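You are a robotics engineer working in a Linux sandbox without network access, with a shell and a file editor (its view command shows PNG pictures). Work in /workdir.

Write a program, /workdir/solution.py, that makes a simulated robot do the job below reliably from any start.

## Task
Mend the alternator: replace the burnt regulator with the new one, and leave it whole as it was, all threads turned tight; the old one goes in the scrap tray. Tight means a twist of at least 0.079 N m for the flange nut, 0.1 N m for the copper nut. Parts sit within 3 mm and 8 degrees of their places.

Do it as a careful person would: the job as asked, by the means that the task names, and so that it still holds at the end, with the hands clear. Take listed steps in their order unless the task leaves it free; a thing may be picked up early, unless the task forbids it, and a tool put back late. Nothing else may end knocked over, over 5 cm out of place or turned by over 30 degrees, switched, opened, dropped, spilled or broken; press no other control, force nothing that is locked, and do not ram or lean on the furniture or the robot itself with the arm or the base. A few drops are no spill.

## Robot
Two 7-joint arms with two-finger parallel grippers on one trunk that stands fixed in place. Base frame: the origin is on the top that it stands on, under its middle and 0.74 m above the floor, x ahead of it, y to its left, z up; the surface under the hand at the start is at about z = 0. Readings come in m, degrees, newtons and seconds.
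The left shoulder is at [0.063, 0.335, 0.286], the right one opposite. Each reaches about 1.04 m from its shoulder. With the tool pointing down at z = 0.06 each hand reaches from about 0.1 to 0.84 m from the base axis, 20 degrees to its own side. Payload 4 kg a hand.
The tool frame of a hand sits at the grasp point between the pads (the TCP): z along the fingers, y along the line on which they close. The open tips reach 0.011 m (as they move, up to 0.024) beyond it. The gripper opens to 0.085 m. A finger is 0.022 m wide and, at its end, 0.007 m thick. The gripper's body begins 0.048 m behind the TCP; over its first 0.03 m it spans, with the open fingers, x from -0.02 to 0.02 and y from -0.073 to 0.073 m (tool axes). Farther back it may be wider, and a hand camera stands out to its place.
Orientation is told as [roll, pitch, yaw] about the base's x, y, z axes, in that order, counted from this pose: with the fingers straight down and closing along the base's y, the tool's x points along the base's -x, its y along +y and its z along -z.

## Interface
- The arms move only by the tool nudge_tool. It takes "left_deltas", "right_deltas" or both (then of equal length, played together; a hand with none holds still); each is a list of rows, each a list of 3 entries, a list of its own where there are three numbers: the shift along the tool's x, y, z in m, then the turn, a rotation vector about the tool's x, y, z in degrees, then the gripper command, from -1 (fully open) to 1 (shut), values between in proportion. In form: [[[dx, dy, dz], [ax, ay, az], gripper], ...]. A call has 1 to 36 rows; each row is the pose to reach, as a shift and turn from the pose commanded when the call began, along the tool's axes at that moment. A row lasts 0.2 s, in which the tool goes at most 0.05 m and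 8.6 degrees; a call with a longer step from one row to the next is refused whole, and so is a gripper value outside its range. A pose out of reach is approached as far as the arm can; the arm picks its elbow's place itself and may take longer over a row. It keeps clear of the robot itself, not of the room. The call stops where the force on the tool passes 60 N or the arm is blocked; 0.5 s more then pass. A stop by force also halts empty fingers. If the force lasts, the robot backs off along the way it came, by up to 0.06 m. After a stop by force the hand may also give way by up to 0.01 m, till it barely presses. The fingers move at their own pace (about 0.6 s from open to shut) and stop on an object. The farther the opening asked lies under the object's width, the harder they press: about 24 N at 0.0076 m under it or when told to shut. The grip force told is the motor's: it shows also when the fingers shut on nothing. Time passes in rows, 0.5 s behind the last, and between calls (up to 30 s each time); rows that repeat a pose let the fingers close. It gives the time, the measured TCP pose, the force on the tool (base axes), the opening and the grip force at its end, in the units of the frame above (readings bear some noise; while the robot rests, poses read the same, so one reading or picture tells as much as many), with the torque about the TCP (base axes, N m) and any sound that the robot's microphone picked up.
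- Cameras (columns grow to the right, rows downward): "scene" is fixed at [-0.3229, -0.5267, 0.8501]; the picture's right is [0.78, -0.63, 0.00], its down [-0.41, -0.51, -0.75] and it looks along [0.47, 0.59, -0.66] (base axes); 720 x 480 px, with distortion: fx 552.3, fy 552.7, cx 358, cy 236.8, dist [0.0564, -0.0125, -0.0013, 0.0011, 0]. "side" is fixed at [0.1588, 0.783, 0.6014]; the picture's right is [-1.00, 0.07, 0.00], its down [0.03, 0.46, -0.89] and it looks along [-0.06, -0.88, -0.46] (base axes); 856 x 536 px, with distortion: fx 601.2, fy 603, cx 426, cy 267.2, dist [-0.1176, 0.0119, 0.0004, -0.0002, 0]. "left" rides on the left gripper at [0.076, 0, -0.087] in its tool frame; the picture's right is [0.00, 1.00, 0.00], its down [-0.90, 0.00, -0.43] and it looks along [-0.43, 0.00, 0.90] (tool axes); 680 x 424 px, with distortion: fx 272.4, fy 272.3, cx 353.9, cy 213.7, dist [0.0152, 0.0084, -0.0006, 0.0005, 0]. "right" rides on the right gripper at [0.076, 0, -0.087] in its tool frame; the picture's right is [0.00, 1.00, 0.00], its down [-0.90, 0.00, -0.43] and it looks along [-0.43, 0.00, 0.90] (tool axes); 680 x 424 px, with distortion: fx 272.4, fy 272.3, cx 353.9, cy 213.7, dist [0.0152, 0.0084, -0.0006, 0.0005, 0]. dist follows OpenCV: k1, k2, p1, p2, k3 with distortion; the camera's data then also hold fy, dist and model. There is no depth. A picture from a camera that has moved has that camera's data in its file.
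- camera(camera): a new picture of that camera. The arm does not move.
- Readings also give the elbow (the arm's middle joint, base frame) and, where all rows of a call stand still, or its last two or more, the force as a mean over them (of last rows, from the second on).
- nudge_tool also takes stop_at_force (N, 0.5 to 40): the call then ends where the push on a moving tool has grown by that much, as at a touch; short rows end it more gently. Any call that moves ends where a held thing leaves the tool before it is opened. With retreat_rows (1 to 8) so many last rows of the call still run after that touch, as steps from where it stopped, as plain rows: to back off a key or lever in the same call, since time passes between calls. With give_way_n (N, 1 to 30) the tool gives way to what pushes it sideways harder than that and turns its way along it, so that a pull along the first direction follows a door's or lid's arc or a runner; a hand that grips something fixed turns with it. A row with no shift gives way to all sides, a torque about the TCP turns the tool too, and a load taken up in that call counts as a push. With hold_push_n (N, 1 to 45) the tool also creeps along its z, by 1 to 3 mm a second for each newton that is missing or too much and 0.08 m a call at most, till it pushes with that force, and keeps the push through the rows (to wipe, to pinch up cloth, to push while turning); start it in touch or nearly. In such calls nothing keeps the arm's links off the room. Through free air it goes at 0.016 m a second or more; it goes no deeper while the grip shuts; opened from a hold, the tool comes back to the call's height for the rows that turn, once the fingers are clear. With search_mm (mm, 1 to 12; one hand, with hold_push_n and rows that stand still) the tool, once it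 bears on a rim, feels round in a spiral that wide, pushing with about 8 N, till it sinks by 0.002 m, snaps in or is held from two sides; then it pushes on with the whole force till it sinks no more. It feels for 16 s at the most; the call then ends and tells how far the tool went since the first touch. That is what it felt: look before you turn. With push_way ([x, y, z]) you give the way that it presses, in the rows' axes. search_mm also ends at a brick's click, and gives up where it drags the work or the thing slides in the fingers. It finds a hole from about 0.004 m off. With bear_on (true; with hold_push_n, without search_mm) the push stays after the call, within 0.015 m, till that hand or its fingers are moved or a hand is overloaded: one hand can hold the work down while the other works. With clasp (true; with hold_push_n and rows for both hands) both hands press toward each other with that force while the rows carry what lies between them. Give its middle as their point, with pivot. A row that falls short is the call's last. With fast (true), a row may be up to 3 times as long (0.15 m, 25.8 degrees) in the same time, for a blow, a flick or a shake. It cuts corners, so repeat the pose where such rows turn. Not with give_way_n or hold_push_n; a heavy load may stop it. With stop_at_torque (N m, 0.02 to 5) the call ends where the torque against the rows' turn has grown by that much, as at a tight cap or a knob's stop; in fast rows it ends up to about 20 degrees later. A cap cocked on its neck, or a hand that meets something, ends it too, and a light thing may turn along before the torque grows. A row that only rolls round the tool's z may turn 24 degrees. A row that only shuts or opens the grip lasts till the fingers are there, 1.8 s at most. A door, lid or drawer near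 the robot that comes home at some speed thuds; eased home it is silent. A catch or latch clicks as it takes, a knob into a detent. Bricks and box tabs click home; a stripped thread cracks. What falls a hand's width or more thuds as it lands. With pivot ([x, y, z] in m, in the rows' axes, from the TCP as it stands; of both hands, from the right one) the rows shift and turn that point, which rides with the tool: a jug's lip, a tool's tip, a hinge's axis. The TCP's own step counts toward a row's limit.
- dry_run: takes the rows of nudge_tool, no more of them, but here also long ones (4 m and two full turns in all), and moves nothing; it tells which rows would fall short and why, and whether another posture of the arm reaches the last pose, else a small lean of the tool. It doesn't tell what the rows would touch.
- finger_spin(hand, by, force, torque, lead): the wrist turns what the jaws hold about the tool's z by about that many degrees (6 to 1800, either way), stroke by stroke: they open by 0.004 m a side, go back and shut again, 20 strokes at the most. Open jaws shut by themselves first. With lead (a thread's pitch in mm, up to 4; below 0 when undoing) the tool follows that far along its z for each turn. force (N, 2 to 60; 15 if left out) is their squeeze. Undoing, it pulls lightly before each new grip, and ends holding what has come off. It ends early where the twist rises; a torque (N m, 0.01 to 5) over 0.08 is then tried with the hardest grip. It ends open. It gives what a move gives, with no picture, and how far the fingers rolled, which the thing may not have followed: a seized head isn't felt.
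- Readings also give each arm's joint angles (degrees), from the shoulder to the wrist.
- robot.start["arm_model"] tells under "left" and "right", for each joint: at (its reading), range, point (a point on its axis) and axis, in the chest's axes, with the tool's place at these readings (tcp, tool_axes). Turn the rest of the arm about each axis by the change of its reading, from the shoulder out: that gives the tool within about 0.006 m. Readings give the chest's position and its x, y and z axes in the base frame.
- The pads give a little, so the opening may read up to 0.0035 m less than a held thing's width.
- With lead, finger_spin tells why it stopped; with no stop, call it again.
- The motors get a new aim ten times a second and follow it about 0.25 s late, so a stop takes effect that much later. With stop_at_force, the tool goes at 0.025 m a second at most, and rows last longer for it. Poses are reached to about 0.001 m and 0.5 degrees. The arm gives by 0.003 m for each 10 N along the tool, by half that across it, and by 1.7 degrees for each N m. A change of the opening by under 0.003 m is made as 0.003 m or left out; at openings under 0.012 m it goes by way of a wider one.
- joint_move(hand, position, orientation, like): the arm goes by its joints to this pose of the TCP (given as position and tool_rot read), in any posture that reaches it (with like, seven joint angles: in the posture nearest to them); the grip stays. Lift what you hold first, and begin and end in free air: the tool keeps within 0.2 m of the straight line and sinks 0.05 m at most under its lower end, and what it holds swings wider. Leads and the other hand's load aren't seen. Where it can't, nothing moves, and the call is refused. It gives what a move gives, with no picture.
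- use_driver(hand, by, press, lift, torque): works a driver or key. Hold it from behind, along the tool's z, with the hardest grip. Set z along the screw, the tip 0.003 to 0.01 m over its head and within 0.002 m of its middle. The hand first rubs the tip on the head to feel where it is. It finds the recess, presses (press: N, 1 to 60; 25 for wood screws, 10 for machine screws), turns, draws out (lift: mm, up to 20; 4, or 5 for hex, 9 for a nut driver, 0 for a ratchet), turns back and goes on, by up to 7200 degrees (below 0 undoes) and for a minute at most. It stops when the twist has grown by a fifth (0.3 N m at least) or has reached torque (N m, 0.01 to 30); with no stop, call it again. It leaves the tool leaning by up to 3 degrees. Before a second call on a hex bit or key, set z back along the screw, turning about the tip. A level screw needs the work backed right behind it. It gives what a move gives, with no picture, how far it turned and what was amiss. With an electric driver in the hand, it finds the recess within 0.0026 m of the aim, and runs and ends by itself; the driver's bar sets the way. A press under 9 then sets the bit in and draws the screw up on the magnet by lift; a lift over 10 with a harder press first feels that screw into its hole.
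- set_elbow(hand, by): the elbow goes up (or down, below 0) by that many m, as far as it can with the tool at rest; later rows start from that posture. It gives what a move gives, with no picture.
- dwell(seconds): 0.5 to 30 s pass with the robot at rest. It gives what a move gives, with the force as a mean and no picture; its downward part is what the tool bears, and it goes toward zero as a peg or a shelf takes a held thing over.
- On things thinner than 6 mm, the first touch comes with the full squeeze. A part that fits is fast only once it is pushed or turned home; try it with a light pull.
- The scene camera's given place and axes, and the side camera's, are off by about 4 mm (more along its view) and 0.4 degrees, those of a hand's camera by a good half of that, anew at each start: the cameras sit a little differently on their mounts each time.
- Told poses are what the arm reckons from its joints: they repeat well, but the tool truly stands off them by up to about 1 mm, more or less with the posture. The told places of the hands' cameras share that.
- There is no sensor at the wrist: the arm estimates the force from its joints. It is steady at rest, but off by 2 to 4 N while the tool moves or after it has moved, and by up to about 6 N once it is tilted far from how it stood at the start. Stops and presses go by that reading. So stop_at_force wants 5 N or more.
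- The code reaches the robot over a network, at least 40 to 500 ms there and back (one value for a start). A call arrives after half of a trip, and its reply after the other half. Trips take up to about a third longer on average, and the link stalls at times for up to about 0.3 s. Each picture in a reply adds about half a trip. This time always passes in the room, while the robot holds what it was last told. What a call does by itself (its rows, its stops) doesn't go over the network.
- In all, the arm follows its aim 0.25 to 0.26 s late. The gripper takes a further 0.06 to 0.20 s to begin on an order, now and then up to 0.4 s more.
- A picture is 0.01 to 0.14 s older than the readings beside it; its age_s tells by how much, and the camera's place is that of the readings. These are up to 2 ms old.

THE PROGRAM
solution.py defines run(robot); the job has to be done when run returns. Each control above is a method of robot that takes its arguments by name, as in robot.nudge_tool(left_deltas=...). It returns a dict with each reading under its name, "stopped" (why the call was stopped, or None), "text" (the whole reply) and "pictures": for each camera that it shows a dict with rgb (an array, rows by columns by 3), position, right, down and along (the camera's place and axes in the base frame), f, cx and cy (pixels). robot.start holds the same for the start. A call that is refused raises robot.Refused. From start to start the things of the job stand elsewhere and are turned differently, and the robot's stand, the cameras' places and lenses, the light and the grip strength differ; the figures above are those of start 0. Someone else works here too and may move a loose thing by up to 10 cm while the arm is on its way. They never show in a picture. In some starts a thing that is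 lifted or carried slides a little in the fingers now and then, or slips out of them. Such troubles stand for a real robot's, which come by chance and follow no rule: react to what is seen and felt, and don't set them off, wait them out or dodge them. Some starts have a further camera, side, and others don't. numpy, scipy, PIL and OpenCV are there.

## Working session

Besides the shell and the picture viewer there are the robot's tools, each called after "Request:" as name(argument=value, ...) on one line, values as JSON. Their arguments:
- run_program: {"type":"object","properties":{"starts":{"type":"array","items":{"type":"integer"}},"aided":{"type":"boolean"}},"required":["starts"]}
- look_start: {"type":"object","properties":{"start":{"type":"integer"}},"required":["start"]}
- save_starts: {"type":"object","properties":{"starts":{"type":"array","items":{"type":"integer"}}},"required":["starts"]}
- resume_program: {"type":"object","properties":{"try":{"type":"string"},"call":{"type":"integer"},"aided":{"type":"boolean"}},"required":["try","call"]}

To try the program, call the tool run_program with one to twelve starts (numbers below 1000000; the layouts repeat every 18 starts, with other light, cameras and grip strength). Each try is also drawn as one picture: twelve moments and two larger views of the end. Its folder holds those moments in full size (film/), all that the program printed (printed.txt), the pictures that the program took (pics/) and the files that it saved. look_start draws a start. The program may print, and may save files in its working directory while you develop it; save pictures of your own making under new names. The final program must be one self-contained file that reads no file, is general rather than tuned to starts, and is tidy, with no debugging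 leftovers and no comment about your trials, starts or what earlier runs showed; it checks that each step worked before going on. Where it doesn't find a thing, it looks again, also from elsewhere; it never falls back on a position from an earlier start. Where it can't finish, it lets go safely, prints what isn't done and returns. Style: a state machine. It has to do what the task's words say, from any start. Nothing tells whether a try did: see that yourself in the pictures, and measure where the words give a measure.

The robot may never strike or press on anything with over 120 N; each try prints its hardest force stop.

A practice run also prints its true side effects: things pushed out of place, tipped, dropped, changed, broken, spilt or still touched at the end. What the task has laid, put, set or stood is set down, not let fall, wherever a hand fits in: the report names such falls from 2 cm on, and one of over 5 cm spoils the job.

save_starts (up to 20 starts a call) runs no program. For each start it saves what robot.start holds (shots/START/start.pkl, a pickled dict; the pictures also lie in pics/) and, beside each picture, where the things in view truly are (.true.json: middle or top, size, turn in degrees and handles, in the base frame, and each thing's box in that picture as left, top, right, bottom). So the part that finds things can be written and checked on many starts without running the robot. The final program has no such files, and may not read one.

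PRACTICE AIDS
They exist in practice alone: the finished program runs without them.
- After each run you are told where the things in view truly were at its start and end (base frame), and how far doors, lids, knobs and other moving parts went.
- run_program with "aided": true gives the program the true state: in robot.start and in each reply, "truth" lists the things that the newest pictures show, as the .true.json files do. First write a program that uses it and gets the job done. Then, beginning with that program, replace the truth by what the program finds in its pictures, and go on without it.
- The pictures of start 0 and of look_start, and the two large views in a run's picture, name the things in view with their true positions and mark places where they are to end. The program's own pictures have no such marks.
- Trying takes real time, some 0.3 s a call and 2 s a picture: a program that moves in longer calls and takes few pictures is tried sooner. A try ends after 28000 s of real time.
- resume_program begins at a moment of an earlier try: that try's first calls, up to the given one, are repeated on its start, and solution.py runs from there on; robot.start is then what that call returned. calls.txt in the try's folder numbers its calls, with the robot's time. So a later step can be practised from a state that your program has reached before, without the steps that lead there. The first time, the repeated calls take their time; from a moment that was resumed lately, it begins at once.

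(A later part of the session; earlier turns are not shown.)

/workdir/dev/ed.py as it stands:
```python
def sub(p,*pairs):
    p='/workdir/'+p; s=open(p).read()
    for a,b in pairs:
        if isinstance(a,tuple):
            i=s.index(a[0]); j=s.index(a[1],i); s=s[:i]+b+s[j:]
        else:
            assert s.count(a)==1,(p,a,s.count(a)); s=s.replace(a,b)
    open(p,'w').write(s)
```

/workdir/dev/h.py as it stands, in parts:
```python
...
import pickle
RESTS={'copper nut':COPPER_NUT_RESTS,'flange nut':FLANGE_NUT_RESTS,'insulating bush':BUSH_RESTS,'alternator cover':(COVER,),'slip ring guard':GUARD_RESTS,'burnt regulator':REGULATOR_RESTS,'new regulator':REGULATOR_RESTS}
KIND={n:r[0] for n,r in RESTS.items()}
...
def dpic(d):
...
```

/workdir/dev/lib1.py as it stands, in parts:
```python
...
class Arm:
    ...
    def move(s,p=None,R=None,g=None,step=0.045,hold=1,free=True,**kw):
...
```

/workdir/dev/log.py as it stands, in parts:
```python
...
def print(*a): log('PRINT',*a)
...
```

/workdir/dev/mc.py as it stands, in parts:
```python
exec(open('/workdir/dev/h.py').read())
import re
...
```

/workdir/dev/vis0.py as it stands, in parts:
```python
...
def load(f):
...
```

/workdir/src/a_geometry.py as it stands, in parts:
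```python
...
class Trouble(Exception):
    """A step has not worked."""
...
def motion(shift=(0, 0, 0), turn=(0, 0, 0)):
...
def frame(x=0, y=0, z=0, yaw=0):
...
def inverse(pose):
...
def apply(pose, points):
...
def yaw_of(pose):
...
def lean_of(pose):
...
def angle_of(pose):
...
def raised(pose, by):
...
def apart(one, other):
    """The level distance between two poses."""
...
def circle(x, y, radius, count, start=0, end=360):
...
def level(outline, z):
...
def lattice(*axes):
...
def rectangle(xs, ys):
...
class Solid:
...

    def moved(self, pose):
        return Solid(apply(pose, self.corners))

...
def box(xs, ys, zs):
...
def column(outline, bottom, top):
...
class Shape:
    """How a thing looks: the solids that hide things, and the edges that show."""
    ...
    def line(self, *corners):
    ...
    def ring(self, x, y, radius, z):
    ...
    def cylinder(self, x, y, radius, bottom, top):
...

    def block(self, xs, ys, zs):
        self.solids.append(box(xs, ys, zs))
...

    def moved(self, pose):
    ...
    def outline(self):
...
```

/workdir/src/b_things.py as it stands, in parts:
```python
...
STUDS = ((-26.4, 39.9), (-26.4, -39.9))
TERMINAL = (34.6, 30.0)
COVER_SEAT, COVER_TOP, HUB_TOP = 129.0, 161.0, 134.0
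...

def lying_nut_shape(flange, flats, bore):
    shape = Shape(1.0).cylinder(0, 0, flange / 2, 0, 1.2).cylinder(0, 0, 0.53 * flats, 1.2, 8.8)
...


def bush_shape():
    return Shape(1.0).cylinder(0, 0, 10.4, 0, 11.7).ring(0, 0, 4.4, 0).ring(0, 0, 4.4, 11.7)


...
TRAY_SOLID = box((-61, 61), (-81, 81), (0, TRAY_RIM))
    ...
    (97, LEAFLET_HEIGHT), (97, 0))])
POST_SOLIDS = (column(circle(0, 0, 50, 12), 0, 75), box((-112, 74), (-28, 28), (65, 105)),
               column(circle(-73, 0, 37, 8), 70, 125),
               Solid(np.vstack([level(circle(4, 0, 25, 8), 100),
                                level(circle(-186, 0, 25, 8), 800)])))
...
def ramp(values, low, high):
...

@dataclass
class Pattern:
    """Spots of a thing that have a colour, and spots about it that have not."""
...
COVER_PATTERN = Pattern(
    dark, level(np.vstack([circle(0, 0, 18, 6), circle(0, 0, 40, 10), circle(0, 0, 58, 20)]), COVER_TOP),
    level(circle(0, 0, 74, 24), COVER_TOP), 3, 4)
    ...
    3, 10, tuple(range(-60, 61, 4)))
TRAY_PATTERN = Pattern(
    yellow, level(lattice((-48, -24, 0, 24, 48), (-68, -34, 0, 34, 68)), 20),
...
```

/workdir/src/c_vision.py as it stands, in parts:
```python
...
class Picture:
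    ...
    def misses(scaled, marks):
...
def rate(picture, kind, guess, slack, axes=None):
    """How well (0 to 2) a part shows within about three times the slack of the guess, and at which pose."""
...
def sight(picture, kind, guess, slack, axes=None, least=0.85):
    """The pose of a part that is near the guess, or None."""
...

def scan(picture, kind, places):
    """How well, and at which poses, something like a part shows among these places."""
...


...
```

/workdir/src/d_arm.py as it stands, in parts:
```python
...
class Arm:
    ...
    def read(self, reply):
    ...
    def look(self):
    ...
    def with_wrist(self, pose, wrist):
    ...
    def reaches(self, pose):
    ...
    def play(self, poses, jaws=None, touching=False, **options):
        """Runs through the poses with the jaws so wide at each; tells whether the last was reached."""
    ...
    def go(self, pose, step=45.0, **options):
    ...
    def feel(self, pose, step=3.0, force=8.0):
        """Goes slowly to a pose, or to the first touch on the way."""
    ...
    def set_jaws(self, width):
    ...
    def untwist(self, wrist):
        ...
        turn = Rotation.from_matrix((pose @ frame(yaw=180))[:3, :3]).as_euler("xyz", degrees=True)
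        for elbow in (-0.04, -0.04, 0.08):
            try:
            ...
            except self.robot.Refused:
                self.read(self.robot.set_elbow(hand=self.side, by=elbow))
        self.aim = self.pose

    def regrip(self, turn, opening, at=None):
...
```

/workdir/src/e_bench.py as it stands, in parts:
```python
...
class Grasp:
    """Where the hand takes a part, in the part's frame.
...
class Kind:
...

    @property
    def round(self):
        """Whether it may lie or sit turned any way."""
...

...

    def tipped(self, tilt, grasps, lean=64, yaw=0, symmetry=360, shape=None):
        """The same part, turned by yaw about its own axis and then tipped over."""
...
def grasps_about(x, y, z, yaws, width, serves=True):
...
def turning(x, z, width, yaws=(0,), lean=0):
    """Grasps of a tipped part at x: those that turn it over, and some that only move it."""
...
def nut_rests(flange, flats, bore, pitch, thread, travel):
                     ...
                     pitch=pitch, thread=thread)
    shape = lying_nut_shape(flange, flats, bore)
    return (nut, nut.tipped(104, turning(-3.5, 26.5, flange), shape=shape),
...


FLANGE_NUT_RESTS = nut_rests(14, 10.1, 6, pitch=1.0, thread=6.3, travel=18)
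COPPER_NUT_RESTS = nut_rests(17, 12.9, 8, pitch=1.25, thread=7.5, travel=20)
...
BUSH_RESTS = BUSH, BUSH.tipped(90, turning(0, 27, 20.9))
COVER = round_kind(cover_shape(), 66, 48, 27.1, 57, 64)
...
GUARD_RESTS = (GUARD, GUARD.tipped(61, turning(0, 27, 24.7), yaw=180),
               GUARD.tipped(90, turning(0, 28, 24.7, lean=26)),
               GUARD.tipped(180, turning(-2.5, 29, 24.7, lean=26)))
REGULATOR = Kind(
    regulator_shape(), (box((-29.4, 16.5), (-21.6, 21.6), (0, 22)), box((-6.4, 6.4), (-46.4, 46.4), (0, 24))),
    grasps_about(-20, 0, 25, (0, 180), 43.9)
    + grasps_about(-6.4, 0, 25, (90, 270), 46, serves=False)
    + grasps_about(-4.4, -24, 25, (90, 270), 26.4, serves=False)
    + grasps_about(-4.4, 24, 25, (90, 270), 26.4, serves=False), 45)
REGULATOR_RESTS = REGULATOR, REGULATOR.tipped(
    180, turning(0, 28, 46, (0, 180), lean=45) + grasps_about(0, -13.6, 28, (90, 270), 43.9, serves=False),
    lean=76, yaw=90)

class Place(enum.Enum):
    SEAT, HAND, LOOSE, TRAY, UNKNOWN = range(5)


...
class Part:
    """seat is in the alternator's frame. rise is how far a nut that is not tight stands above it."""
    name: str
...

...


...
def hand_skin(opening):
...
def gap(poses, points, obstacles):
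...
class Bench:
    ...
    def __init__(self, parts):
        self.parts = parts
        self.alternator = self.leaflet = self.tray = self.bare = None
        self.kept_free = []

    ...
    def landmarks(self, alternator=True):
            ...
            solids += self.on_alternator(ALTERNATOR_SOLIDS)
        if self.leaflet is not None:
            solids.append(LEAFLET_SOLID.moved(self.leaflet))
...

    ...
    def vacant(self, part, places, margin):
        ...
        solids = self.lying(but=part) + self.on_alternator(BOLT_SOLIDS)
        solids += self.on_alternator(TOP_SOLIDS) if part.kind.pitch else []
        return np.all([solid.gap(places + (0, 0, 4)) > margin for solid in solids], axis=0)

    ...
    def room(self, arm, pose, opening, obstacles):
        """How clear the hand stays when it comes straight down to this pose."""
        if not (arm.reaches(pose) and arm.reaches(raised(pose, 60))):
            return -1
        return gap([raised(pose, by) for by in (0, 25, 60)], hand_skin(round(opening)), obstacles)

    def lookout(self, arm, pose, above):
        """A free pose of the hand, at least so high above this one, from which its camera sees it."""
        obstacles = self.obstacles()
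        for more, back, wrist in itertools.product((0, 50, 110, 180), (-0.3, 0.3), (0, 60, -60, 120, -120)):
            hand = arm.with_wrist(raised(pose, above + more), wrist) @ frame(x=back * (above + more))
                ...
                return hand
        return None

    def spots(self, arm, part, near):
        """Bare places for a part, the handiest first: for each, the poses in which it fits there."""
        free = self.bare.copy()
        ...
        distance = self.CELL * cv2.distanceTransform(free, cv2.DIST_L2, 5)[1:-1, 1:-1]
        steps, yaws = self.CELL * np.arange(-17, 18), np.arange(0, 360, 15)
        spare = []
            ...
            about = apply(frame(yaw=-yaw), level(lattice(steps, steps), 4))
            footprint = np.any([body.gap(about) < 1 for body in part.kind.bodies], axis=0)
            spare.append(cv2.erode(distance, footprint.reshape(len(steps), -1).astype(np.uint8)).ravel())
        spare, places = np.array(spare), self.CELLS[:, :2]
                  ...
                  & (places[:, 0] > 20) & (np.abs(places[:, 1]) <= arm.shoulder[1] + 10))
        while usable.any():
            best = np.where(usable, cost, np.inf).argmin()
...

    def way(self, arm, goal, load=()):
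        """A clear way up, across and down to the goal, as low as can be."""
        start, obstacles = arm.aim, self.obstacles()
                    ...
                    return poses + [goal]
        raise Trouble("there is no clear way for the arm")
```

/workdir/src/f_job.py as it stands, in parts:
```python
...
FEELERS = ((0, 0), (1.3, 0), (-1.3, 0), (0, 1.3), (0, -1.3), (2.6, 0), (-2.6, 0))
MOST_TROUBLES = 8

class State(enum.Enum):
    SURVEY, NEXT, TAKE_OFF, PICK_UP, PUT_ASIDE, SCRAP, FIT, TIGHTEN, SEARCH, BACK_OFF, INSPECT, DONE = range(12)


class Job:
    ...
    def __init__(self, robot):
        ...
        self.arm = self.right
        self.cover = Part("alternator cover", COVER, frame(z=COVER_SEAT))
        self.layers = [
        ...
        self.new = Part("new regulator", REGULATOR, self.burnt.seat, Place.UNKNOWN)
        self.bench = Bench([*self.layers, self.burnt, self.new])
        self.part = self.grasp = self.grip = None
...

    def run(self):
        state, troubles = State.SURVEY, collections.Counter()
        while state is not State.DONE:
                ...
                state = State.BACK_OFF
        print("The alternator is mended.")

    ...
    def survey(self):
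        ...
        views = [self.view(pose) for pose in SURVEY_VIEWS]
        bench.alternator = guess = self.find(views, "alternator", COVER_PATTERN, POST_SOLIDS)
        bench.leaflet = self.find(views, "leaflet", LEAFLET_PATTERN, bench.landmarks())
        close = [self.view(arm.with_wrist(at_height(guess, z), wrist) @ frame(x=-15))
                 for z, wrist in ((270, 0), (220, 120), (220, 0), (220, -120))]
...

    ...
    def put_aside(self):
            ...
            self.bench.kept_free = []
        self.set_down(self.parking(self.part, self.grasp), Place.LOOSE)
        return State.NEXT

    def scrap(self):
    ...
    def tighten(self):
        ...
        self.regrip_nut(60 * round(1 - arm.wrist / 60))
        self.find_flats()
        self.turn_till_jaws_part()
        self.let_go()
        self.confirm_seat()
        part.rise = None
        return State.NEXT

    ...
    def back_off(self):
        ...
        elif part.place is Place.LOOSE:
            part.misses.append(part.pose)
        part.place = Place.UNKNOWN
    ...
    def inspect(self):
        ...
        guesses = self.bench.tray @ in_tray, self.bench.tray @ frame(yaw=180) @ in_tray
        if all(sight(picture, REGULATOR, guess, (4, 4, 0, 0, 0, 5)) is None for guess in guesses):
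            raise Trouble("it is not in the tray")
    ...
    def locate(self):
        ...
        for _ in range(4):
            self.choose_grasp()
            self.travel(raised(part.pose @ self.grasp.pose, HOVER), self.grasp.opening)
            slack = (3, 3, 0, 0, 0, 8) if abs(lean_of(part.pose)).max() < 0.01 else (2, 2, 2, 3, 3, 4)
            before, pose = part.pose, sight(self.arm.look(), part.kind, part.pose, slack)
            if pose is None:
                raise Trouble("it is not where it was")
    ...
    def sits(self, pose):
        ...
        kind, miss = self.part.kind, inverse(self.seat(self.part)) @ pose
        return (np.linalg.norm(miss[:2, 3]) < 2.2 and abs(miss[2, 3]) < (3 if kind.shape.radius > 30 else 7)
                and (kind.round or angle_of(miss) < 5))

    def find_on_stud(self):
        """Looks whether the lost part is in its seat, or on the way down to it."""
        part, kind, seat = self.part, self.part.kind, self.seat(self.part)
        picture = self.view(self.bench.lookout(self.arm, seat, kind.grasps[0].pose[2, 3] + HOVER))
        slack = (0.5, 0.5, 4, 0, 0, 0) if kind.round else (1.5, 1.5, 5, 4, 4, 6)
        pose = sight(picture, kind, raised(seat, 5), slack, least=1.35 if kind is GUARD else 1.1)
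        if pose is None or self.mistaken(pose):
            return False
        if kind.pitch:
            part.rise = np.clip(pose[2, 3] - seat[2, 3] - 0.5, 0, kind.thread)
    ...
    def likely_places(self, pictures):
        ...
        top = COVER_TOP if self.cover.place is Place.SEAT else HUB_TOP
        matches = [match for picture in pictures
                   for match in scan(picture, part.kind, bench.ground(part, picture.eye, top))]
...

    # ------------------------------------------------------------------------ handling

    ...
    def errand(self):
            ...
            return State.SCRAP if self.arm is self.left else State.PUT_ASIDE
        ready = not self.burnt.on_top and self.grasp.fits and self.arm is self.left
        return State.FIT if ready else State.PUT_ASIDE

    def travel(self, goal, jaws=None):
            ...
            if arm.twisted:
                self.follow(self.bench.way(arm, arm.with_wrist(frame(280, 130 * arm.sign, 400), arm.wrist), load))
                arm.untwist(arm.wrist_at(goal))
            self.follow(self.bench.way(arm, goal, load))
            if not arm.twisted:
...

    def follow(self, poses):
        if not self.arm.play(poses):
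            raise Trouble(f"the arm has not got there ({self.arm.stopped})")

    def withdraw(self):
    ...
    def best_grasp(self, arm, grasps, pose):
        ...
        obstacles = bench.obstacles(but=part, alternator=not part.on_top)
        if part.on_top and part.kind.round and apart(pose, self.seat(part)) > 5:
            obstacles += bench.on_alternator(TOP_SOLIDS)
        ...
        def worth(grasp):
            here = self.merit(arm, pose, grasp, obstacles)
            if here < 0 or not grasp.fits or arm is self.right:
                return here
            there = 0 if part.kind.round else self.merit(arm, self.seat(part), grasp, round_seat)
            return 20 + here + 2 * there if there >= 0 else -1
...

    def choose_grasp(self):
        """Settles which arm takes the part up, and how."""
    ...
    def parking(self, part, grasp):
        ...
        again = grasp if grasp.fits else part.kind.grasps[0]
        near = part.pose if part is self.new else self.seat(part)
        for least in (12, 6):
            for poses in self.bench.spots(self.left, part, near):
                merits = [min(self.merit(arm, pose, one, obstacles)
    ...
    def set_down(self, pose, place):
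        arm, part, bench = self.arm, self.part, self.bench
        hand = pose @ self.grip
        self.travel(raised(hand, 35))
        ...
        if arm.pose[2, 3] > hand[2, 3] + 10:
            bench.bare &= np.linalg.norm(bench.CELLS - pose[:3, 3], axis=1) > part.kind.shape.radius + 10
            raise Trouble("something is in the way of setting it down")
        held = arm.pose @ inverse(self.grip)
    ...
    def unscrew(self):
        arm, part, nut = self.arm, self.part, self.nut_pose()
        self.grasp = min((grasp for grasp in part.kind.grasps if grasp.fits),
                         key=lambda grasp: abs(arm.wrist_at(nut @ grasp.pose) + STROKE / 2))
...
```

View /workdir/tmp/a.png

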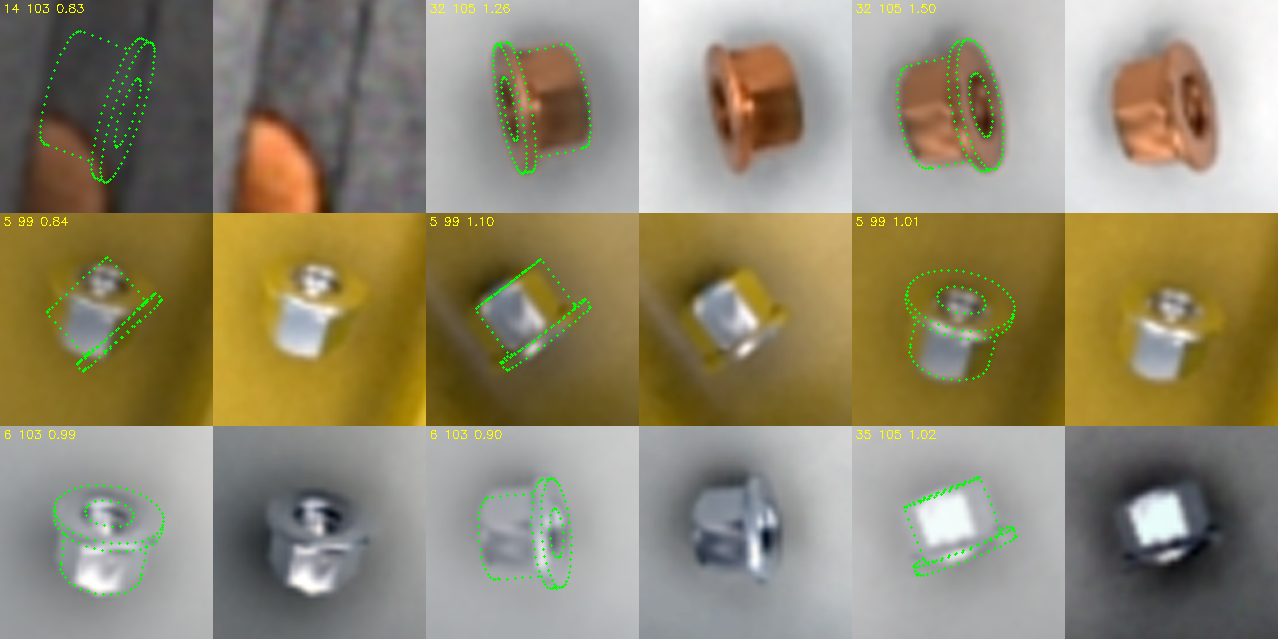

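```bash
cd /workdir; python3 - <<'EOF'
import sys; sys.path.insert(0,'dev')
from ed import sub
sub('src/b_things.py',
("POST_SOLIDS = (","WALL_SOLID = box((0, 60), (-900, 900), (0, 1000))\nPOST_SOLIDS = ("),
('''@dataclass
class Pattern:''','''def teal(r, g, b):
    return ramp((np.minimum(g, b) - r) / (g + 0.1), 0.3, 0.5)


@dataclass
class Pattern:'''),
("TRAY_PATTERN = Pattern(","""WALL_PATTERN = Pattern(
    teal, level(lattice((4, 12, 30), range(-500, -200, 30)), 0),
    level(lattice((-4, -12, -30), range(-500, -200, 30)), 0), 1, 10)
TRAY_PATTERN = Pattern("""))
sub('src/d_arm.py',
("""                self.read(self.robot.set_elbow(hand=self.side, by=elbow))
        self.aim = self.pose
""","""                self.shift_elbow(elbow)
        self.aim = self.pose

    def shift_elbow(self, by):
        self.read(self.robot.set_elbow(hand=self.side, by=by / 1000))
"""),
("(-0.04, -0.04, 0.08)","(-40, -40, 80)"))
sub('src/e_bench.py',
(("REGULATOR_RESTS = ","class Place("),
'''OVERTURNED = REGULATOR.tipped(
    180, grasps_about(0, 0, 28, (0, 180), 46, serves=False) + grasps_about(0, -13.6, 28, (90, 270), 43.9, serves=False),
    lean=76, yaw=90)
BURNT_RESTS = REGULATOR, OVERTURNED
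NEW_RESTS = REGULATOR, replace(OVERTURNED, grasps=turning(0, 28, 46, (0, 180), lean=45) + OVERTURNED.grasps[2:])


'''),
(('''    """seat is in the alternator's frame.''','''    @property
    def on_top'''),
'''    """rests are the kinds as which it can lie, the upright one first; kind is how it lies now.

    seat is in the alternator's frame. rise is how far a nut that is not tight stands above it.
    """
    name: str
    rests: tuple
    seat: np.ndarray
    place: Place = Place.SEAT
    pose: np.ndarray = None
    rise: float = None
    misses: list = field(default_factory=list)

    def __post_init__(self):
        self.kind = self.rests[0]

    def missed(self, kind, pose):
        """How often it has not been got from here, when it was taken to lie so."""
        return sum(kind is other and math.dist(pose[:3, 3], miss[:3, 3]) < 8 for other, miss in self.misses)

'''),
("""        self.alternator = self.leaflet = self.tray = self.bare = None
        self.kept_free = []""","""        self.alternator = self.wall = self.leaflet = self.tray = self.bare = None
        self.kept_free, self.spoilt = [], []"""),
("""        if self.leaflet is not None:""","""        if self.wall is not None:
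            solids.append(WALL_SOLID.moved(self.wall))
        if self.leaflet is not None:"""),
("if part.kind.pitch else []","if part.rests[0].pitch else []"),
("""        if not (arm.reaches(pose) and arm.reaches(raised(pose, 60))):
            return -1
        return gap([raised(pose, by) for by in (0, 25, 60)], hand_skin(round(opening)), obstacles)""",
"""        skin = hand_skin(round(opening))
        if not (arm.reaches(pose) and arm.reaches(raised(pose, 60))) or apply(pose, skin)[:, 2].min() < 0.5:
            return -1
        return gap([raised(pose, by) for by in (0, 25, 60)], skin, obstacles)"""),
("def lookout(self, arm, pose, above):","def lookout(self, arm, pose, above, wrists=(0, 60, -60, 120, -120)):"),
("(-0.3, 0.3), (0, 60, -60, 120, -120)):","(-0.3, 0.3), wrists):"),
('''    def spots(self, arm, part, near):
        """Bare places for a part, the handiest first: for each, the poses in which it fits there."""''',
'''    def spots(self, arm, part, bodies, near):
        """Bare places for a part, the handiest first: for each, the poses in which the bodies fit there."""'''),
("steps, yaws = self.CELL * np.arange(-17, 18), np.arange(0, 360, 15)","steps, yaws = self.CELL * np.arange(-32, 33), np.arange(0, 360, 15)"),
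("for body in part.kind.bodies], axis=0)\n            spare","for body in bodies], axis=0)\n            spare"),
("""        while usable.any():""","""        for spot in self.spoilt:
            usable &= np.linalg.norm(places - spot[:2, 3], axis=1) > 30
        while usable.any():"""),
('''"""A clear way up, across and down to the goal, as low as can be."""''','''"""A clear way up, across and down to the goal, as low as can be, or None."""'''),
('''        raise Trouble("there is no clear way for the arm")''','''        return None'''))
sub('src/f_job.py',
("MOST_TROUBLES = 8","LEANING_HAND = box((-120, 0), (-24, 24), (0, 25))\nMOST_TRIES = 12"),
("    SURVEY, NEXT, TAKE_OFF, PICK_UP, PUT_ASIDE, SCRAP, FIT, TIGHTEN, SEARCH, BACK_OFF, INSPECT, DONE = range(12)",
 "    (SURVEY, NEXT, TAKE_OFF, PICK_UP, PUT_ASIDE, TURN_OVER, SCRAP, FIT, TIGHTEN,\n     SEARCH, BACK_OFF, INSPECT, DONE) = range(13)"),
(("        self.cover = Part(","        self.bench = Bench("),
'''        self.cover = Part("alternator cover", (COVER,), frame(z=COVER_SEAT))
        self.layers = [
            Part("copper nut", COPPER_NUT_RESTS, frame(*TERMINAL, COVER_TOP + 12)),
            Part("insulating bush", BUSH_RESTS, frame(*TERMINAL, COVER_TOP)),
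            *(Part("flange nut", FLANGE_NUT_RESTS, frame(*stud, COVER_TOP)) for stud in STUDS),
            self.cover, Part("slip ring guard", GUARD_RESTS, frame(z=HUB_TOP))]
        self.burnt = Part("burnt regulator", BURNT_RESTS, frame(STUDS[0][0], 0, HUB_TOP))
        self.new = Part("new regulator", NEW_RESTS, self.burnt.seat, Place.UNKNOWN)
'''),
(("        state, troubles = State.SURVEY",'''        print("The alternator is mended.")'''),
'''        state, visits = State.SURVEY, collections.Counter()
        while state is not State.DONE:
            visits[state, self.part] += 1
            if state in (State.BACK_OFF, State.PICK_UP) and visits[state, self.part] > MOST_TRIES:
                return self.give_up()
            try:
                state = self.step(state)
            except (Trouble, self.arm.robot.Refused) as trouble:
                print(f"{self.part.name if self.part else 'survey'}: {trouble}")
                state = State.BACK_OFF
'''),
("""        bench.alternator = guess = self.find(views, "alternator", COVER_PATTERN, POST_SOLIDS)
""","""        bench.wall = bench.leaflet = bench.tray = None
        bench.alternator = guess = self.find(views, "alternator", COVER_PATTERN, POST_SOLIDS)
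"""),
("""        close = [self.view(arm""","""        bench.wall = self.find(views, "wall", WALL_PATTERN, bench.landmarks(), (450, 800, -5, 5))
        close = [self.view(arm"""),
("""        self.set_down(self.parking(self.part, self.grasp), Place.LOOSE)
        return State.NEXT
""","""        pose = self.parking(self.part, self.grasp)
        self.bench.spoilt.append(pose)
        self.set_down(pose, Place.LOOSE)
        self.bench.spoilt.pop()
        return State.NEXT

    def turn_over(self):
        arm, part, kind = self.arm, self.part, self.part.kind
        lean = lean_of(frame(yaw=-yaw_of(self.grip)) @ self.grip)[1]
        hand = motion(turn=(0, max(lean - kind.tilt, -kind.lean), 0))
        hand = raised(hand, -min(apply(hand @ inverse(self.grip), kind.shape.outline)[:, 2].min(),
                                 apply(hand, hand_skin(round(arm.opening)))[:, 2].min() - 2))
        release = Grasp(hand, self.grasp.width, self.grasp.width + 24, serves=False)
        pose = self.parking(part, release, LEANING_HAND)
        self.bench.spoilt.append(pose)
        self.travel(raised(pose @ hand, 35))
        arm.feel(pose @ hand, step=5, force=7)
        self.check_hold()
        if arm.pose[2, 3] > hand[2, 3] + 8:
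            raise Trouble("something is in the way of turning it over")
        self.bench.spoilt.pop()
        part.pose, part.place = pose, Place.UNKNOWN
        arm.set_jaws(release.opening)
        arm.go(arm.aim @ frame(z=30), step=10)
        self.let_go()
        return State.SEARCH
"""),
("""        self.find_flats()
        self.turn_till_jaws_part()
        self.let_go()
        self.confirm_seat()
        part.rise = None""","""        self.find_flats()
        if arm.pose[2, 3] > (self.seat(part) @ self.grasp.pose)[2, 3] + 2.5:
            raise Trouble("it has stuck above its seat")
        self.turn_till_jaws_part()
        self.let_go()
        part.rise = None"""),
("part.misses.append(part.pose)","part.misses.append((part.kind, part.pose))"),
("sight(picture, REGULATOR, guess, (4, 4, 0, 0, 0, 5))","sight(picture, self.burnt.kind, guess, (4, 4, 0, 0, 0, 5))"),
("""            before, pose = part.pose, sight(self.arm.look(), part.kind, part.pose, slack)
""","""            before, least = part.pose, 0.65 if part.kind.tilt else 0.85
            pose = sight(self.arm.look(), part.kind, before, slack, least=least)
"""),
("""        return (np.linalg.norm(miss[:2, 3]) < 2.2 and abs(miss[2, 3]) < (3 if kind.shape.radius > 30 else 7)
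                and (kind.round or angle_of(miss) < 5))""",
"""        return (np.linalg.norm(miss[:2, 3]) < 3 and abs(miss[2, 3]) < (3 if kind.shape.radius > 30 else 7)
                and (kind.round or abs(yaw_of(miss)) < 5 and angle_of(miss) < 7))"""),
("""        part, kind, seat = self.part, self.part.kind, self.seat(self.part)
        picture""","""        part, kind, seat = self.part, self.part.rests[0], self.seat(self.part)
        picture"""),
("""        if pose is None or self.mistaken(pose):
            return False
        if kind.pitch:""","""        if pose is None or part.missed(kind, pose) >= 2:
            return False
        part.kind = kind
        if kind.pitch:"""),
(("        matches = [match for picture in pictures","    # ------------------------------------------------------------------------ handling"),
'''        grounds = [(picture, bench.ground(part, picture.eye, top)) for picture in pictures]
        matches = [(score + 0.2 * bench.was_bare(pose) - apart(pose, part.pose) / 2000, pose)
                   for (picture, places), kind in itertools.product(grounds, part.rests)
                   for score, pose in scan(picture, kind, places) if part.missed(kind, pose) < 2]
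        for _, pose in sorted(matches, key=lambda match: -match[0]):
            if all(apart(pose, other) > 10 for other in likely):
                likely.append(pose)
        return likely[:6]

    def recognise(self, guess):
        """Looks closely, from up to three sides, whether the lost part lies here, and how."""
        part, bench, pictures, ways = self.part, self.bench, [], []
        slack = (2.5, 2.5, 0, 0, 0, 60) if guess[2, 3] != HUB_TOP else (3, 3, 5, 6, 6, 60)
        for wrists in ((0, 40, -40), (120, 80), (-120, -80)):
            lookout = bench.lookout(self.arm, guess, part.rests[0].grasps[0].pose[2, 3] + HOVER, wrists)
            if lookout is not None:
                pictures.append(self.view(lookout))
                ways = ways_of_lying(pictures, part.rests, guess, slack)
                ways = sorted(((score - 0.2 * part.missed(kind, pose), kind, pose) for score, kind, pose in ways
                               if part.missed(kind, pose) < 2), key=lambda way: -way[0])
                if not ways or ways[0][0] < 0.6 or ways[0][0] > max([1.1] + [way[0] for way in ways[1:]]) + 0.3:
                    break
        if not ways:
            return False
        score, kind, pose = ways[0]
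        if score < (0.7 if bench.was_bare(pose) else 1.05) or not bench.vacant(part, pose[None, :3, 3], 0):
            return False
        part.kind, part.pose, part.place = kind, pose, Place.LOOSE
        in_tray = TRAY_SOLID.moved(bench.tray).gap(apply(pose, kind.skin) + (0, 0, 1)).max() < 0
        if part is self.burnt and in_tray and self.way_to_take() is None:
            part.place = Place.TRAY
        return True

'''),
("""        ready = not self.burnt.on_top and self.grasp.fits and self.arm is self.left
        return State.FIT if ready else State.PUT_ASIDE""",
"""        if not self.grasp.serves or self.arm is self.right:
            return State.PUT_ASIDE
        if self.part.kind.tilt:
            return State.TURN_OVER
        return State.PUT_ASIDE if self.burnt.on_top else State.FIT"""),
("""                self.follow(self.bench.way(arm, arm.with_wrist(frame(280, 130 * arm.sign, 400), arm.wrist), load))
""","""                self.move(arm.with_wrist(frame(280, 130 * arm.sign, 400), arm.wrist), load)
"""),
("self.follow(self.bench.way(arm, goal, load))","self.move(goal, load)"),
("""    def follow(self, poses):
        if not self.arm.play(poses):
            raise Trouble(f"the arm has not got there ({self.arm.stopped})")
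""","""    def move(self, goal, load):
        arm = self.arm
        for elbow in (0, 80, -80):
            if elbow:
                arm.shift_elbow(elbow)
            if poses := self.bench.way(arm, goal, load):
                if not arm.play(poses):
                    raise Trouble(f"the arm has not got there ({arm.stopped})")
                return
        raise Trouble("there is no clear way for the arm")
"""),
("if part.on_top and part.kind.round and apart","if part.on_top and part.rests[0].round and apart"),
("""            if here < 0 or not grasp.fits or arm is self.right:
                return here
            there = 0 if part.kind.round else""","""            if here < 0 or not grasp.serves or arm is self.right:
                return here
            there = 0 if part.kind.round or part.kind.tilt else"""),
(("    def choose_grasp(self):","        near = part.pose"),
'''    def way_to_take(self):
        """With which arm and grasp the loose part can be taken up, or None."""
        plain = self.part.kind.grasps
        cramped = [[grasp.cramped(lean) for grasp in plain for lean in {-by, by}] for by in (0, 15, 30, 45)]
        for grasps, arm in itertools.product((plain, *cramped), (self.left, self.right)):
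            if grasp := self.best_grasp(arm, grasps, self.part.pose):
                return arm, grasp
        return None

    def parking(self, part, grasp, *more):
        """A pose on the table, bare also under the solids given, to set the part down and take it up again."""
        obstacles = self.bench.obstacles(but=part)
        again = grasp if grasp.serves else part.kind.grasps[0]
'''),
("self.bench.spots(self.left, part, near)","self.bench.spots(self.left, part, (*part.kind.bodies, *more), near)"),
("""            self.choose_grasp()
""","""            way = self.way_to_take()
            if way is None:
                raise Trouble("no hand can get at it")
            self.use(way[0])
            self.grasp = way[1]
"""),
("""        arm, part, bench = self.arm, self.part, self.bench
        hand = pose @ self.grip""","""        arm, part = self.arm, self.part
        hand = pose @ self.grip"""),
("""            bench.bare &= np.linalg.norm(bench.CELLS - pose[:3, 3], axis=1) > part.kind.shape.radius + 10
""",""),
("if grasp.fits),","if grasp.serves),"))
sub('src/c_vision.py',
("def scan(",'''def ways_of_lying(pictures, kinds, guess, slack):
    """For each kind: how well it shows in all the pictures at one pose near the guess, the kind and that pose."""
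    def agreement(kind, pose):
        return np.mean([rate(picture, kind, pose, (0.5, 0.5, 0, 0, 0, 2))[0] for picture in pictures])

    ways = []
    for kind in kinds:
        poses = [rate(picture, kind, guess, slack)[1] for picture in pictures]
        ways.append(max(((agreement(kind, pose), kind, pose) for pose in poses), key=lambda way: way[0]))
    return ways


def scan('''))
sub('dev/h.py',("'burnt regulator':REGULATOR_RESTS,'new regulator':REGULATOR_RESTS","'burnt regulator':BURNT_RESTS,'new regulator':NEW_RESTS"))
EOF
grep -n "fits\b" src/*.py; cat dev/mc.py; cat > dev/d5.py <<'EOF'
exec(open('/workdir/dev/h.py').read())
D=pickle.load(open('tmp/drops.pkl','rb')); G=collections.defaultdict(list); rng=np.random.default_rng(0)
for d in D:
    if d['mmpx']<1.0: G[d['part'],d['t']['tilt'],d['run'],tuple(d['c'])].append(d)
for (name,tl,run,c),ds in sorted(G.items()):
    ds=[d for i,d in enumerate(ds) if all(apart(d['hand'],e['hand'])>5 for e in ds[:i])]
    z=min((0,4,6),key=lambda z:abs(z-1000*ds[0]['t']['foot_top_z'][0]-0.7)) if tl in(0,180) else 4 if run.endswith('t5') and 'nut' in name else 0
    t0=time.time(); R=ways_of_lying([dpic(d) for d in ds],RESTS[name],frame(*np.array(c[:2])+rng.normal(0,1.5,2),z),(2.5,2.5,0,0,0,60))
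    s,k,q=max(R,key=lambda r:r[0]); ok=abs(k.tilt-tl)<20 or 'bush' in name and tl==180 and k.tilt==0
    print(run[14:],name,tl,len(ds),[round(float(r[0]),2) for r in R],'' if ok else 'WRONG',(q[:2,3]-c[:2]).round(1),round(time.time()-t0,1))
EOF
python3 dev/d5.py
```

```text
exec(open('/workdir/dev/h.py').read())
import re
class R:
    start=pickle.load(open('shots/0/start.pkl','rb')); Refused=ValueError
    def dry_run(s,**k): return {'every row is in reach':1}
def job_of(run):
    D=pickle.load(open(run+'/pics.pkl','rb')); d=[d for d in D if d['tray'] is not None][0]
    j=Job(R()); j.arm=j.left; j.use=lambda a:setattr(j,'arm',a); b=j.bench; b.alternator,b.leaflet,b.tray=d['alt'],d['leaflet'],d['tray']
    todo=list(j.layers)
    for d in D:
        if d['state']=='PUT_ASIDE' and todo and d['part']==todo[0].name: p=todo.pop(0); p.pose=d['pose']; p.place=Place.LOOSE
    m=re.search(r'^SURVEY \[.*?\] \[.*?\] \[.*?\] \[(.*?)\]',open(run+'/log.txt').read(),re.M); j.new.pose=frame(*map(float,m[1].split())); j.new.place=Place.LOOSE
    j.burnt.place=Place.TRAY; j.burnt.pose=raised(b.tray,4); return j
if __name__=='__main__':
  rng=np.random.default_rng(0); C=collections.defaultdict(collections.Counter); bad=[]
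  for run in sorted(glob.glob(sys.argv[1])):
    j=job_of(run); b=j.bench
    for part in (j.new,*j.layers[::-1]):
        if part.pose is None: continue
        home=part.pose; j.part=part; obs=b.obstacles(but=part)+[TRAY_SOLID.moved(b.tray)]; k=0
        for _ in range(200):
            a=rng.uniform(0,6.28); r=rng.uniform(60,100); part.pose=frame(r*np.cos(a),r*np.sin(a))@home@frame(yaw=rng.uniform(-10,10))
            if gap([part.pose],part.kind.skin,obs)<8 or part.pose[0,3]<-20 or part.pose[1,3]>b.alternator[1,3]+340: continue
            k+=1
            try: j.choose_grasp(); g=j.grasp; C[part.name][j.arm.side[0]+('F' if g.fits else '')+str(round(np.linalg.norm(lean_of(g.pose))))+('n' if g.opening<g.width+9 else '')]+=1
            except Trouble: C[part.name]['NONE']+=1; bad.append((run[14:],part.name[-5:],part.pose[:2,3].round().tolist()))
            if k>=int(sys.argv[2]): break
        part.pose=home; part.place=Place.SEAT
  for k,v in C.items(): print(k,sorted(v.items()))
  print(bad)
12 alternator cover 0 2 [1.46]  [0.4 1. ] 1.3
13 alternator cover 0 2 [1.59]  [-0.7  0.1] 1.3
14 alternator cover 0 2 [1.48]  [-1.5 -1.5] 1.3
17 alternator cover 0 2 [1.57]  [-0.5 -2.1] 1.3
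35 alternator cover 0 2 [1.59]  [-1.4  1.2] 1.2
5 alternator cover 0 2 [1.52]  [1.9 1.6] 1.2
6 alternator cover 0 2 [1.51]  [ 0.5 -0. ] 1.2
5 burnt regulator 178 1 [0.66, 0.95]  [0.7 1.3] 1.0
14 burnt regulator 180 2 [0.74, 1.22]  [ 0.1 -3.1] 2.5
12 copper nut 0 2 [1.8, 0.85, 1.46]  [0.4 2. ] 0.5
35 copper nut 0 1 [1.76, 1.16, 1.32]  [-0.1  1.9] 0.2
5 copper nut 0 1 [0.83, 1.12, 0.75] WRONG [-0.9 -0.1] 0.2
14 copper nut 103 1 [0.84, 0.93, 0.93] WRONG [11.  -3.7] 0.2
32 copper nut 105 2 [0.97, 1.38, 1.12]  [-0.9 -0.1] 0.5
13 copper nut 180 1 [1.14, 1.17, 1.56]  [-0.4 -0.5] 0.2
31 copper nut 180 2 [1.09, 0.85, 1.72]  [-0.4  1.6] 0.5
14 flange nut 0 2 [1.31, 0.75, 0.94]  [-0.8 -0.5] 0.5
17 flange nut 0 2 [1.42, 0.75, 1.14]  [-0.5 -2.2] 0.5
6 flange nut 0 2 [1.28, 0.92, 0.98]  [-0.4 -0.9] 0.5
5 flange nut 99 2 [0.93, 0.96, 0.98] WRONG [0.7 2.6] 0.5
6 flange nut 103 2 [0.89, 0.96, 0.97] WRONG [ 3.3 -2.3] 0.5
35 flange nut 105 2 [1.07, 0.85, 0.88] WRONG [-0.2 -1. ] 0.5
13 flange nut 180 1 [0.33, 0.65, 0.46] WRONG [-3.7 -0.1] 0.2
13 insulating bush 0 1 [1.93, 0.98]  [-0.5  0.1] 0.2
17 insulating bush 0 2 [1.79, 0.77]  [-1.3 -1.5] 0.5
6 insulating bush 0 2 [1.75, 0.73]  [-1.3 -0.7] 0.4
12 insulating bush 90 2 [0.92, 1.6]  [-0.6  1.6] 0.4
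35 insulating bush 90 2 [0.9, 1.64]  [-0.8  1.5] 0.4
5 insulating bush 180 1 [1.84, 1.0]  [ 0.2 -1.2] 0.2
35 new regulator 0 1 [1.55, 0.8]  [-1.2 -5.4] 1.1
13 new regulator 180 2 [0.66, 1.18]  [-0.  -0.5] 2.6
5 new regulator 180 2 [0.61, 1.2]  [-0.2 -0.8] 2.4
13 slip ring guard 61 2 [0.66, 1.36, 0.66, 0.6]  [0.1 0.2] 1.9
35 slip ring guard 90 1 [1.17, 1.27, 1.26, 1.0] WRONG [-0.8  3.3] 0.6
14 slip ring guard 180 1 [1.07, 0.87, 0.78, 1.01] WRONG [ 4.5 -4. ] 0.9
6 slip ring guard 180 2 [1.17, 0.69, 0.61, 1.34]  [-0.1  0. ] 1.7
```

```bash
cd /workdir; python3 - <<'EOF'
import sys; sys.path.insert(0,'dev')
from ed import sub
sub('src/a_geometry.py',
(("    def block(self","    def moved(self, pose):\n        shape"),
'''    def prism(self, outline, bottom, top):
        self.solids.append(column(outline, bottom, top))
        for corner in outline:
            self.line((*corner, bottom), (*corner, top))
        closed = [*outline, outline[0]]
        return self.line(*level(closed, bottom)).line(*level(closed, top))

    def block(self, xs, ys, zs):
        return self.prism(rectangle(xs, ys)[:4], *zs)

'''))
sub('src/b_things.py',
(("def lying_nut_shape","def bush_shape"),
'''def lying_nut_shape(flange, flats, bore, on_flat):
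    shape = Shape(1.0).cylinder(0, 0, flange / 2, 0, 1.2)
    if on_flat:
        shape.prism(circle(0, 0, 0.565 * flats, 6, 30, 390), 1.2, 8.6)
    else:
        shape.cylinder(0, 0, 0.53 * flats, 1.2, 8.6)
    return shape.ring(0, 0, bore / 2 + 0.15, 0).ring(0, 0, bore / 2 + 0.15, 8.6)


'''))
sub('src/e_bench.py',
(("    shape = lying_nut_shape","FLANGE_NUT_RESTS = "),
'''    on_side, on_head = (lying_nut_shape(flange, flats, bore, on_flat) for on_flat in (True, False))
    return (nut, nut.tipped(104, turning(-3.5, 26.5, flange), shape=on_side),
            nut.tipped(180, turning(0, 26.5, flange, range(0, 360, 15)), symmetry=15, shape=on_head))


'''))
EOF
python3 dev/d5.py | grep nut; python3 dev/d4.py nut 14 213 80 120 | cut -c120-
```

```text
12 copper nut 0 2 [1.8, 0.83, 1.5]  [0.4 2. ] 0.8
35 copper nut 0 1 [1.76, 1.1, 1.35]  [-0.1  1.9] 0.3
5 copper nut 0 1 [0.83, 1.04, 0.74] WRONG [-1.  0.] 0.3
14 copper nut 103 1 [0.84, 0.87, 0.94] WRONG [11.1 -3.7] 0.3
32 copper nut 105 2 [0.97, 1.42, 1.11]  [-0.9 -0.3] 0.8
13 copper nut 180 1 [1.14, 1.12, 1.56]  [-0.4 -0.4] 0.2
31 copper nut 180 2 [1.09, 0.94, 1.72]  [0.6 0.7] 0.8
14 flange nut 0 2 [1.31, 0.81, 0.94]  [-0.8 -0.5] 0.7
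17 flange nut 0 2 [1.42, 0.91, 1.13]  [-0.5 -2.2] 0.8
6 flange nut 0 2 [1.28, 0.91, 1.0]  [-0.4 -0.9] 0.7
5 flange nut 99 2 [0.93, 0.96, 0.99] WRONG [0.6 2.7] 0.8
6 flange nut 103 2 [0.89, 1.01, 0.97]  [ 0.2 -1.7] 0.7
35 flange nut 105 2 [1.07, 1.06, 0.88] WRONG [-0.2 -1. ] 0.7
13 flange nut 180 1 [0.33, 0.58, 0.45] WRONG [-4.1 -1.1] 0.2
_top_z': [0.001, 0.026]} [0.8, 0.8] -108
_top_z': [-0.002, 0.017]} [1.3, 1.32] 34
_top_z': [-0.002, 0.017]} [1.49, 1.5] 34
op_z': [0.0, 0.02]} [1.08, 1.01] 20
op_z': [0.0, 0.02]} [1.12, 1.1] 19
op_z': [0.0, 0.02]} [1.05, 1.03] 19
t_top_z': [-0.004, 0.016]} [0.98, 0.99] 73
t_top_z': [-0.004, 0.016]} [1.03, 1.02] 73
t_top_z': [-0.002, 0.014]} [1.12, 1.09] -147
```

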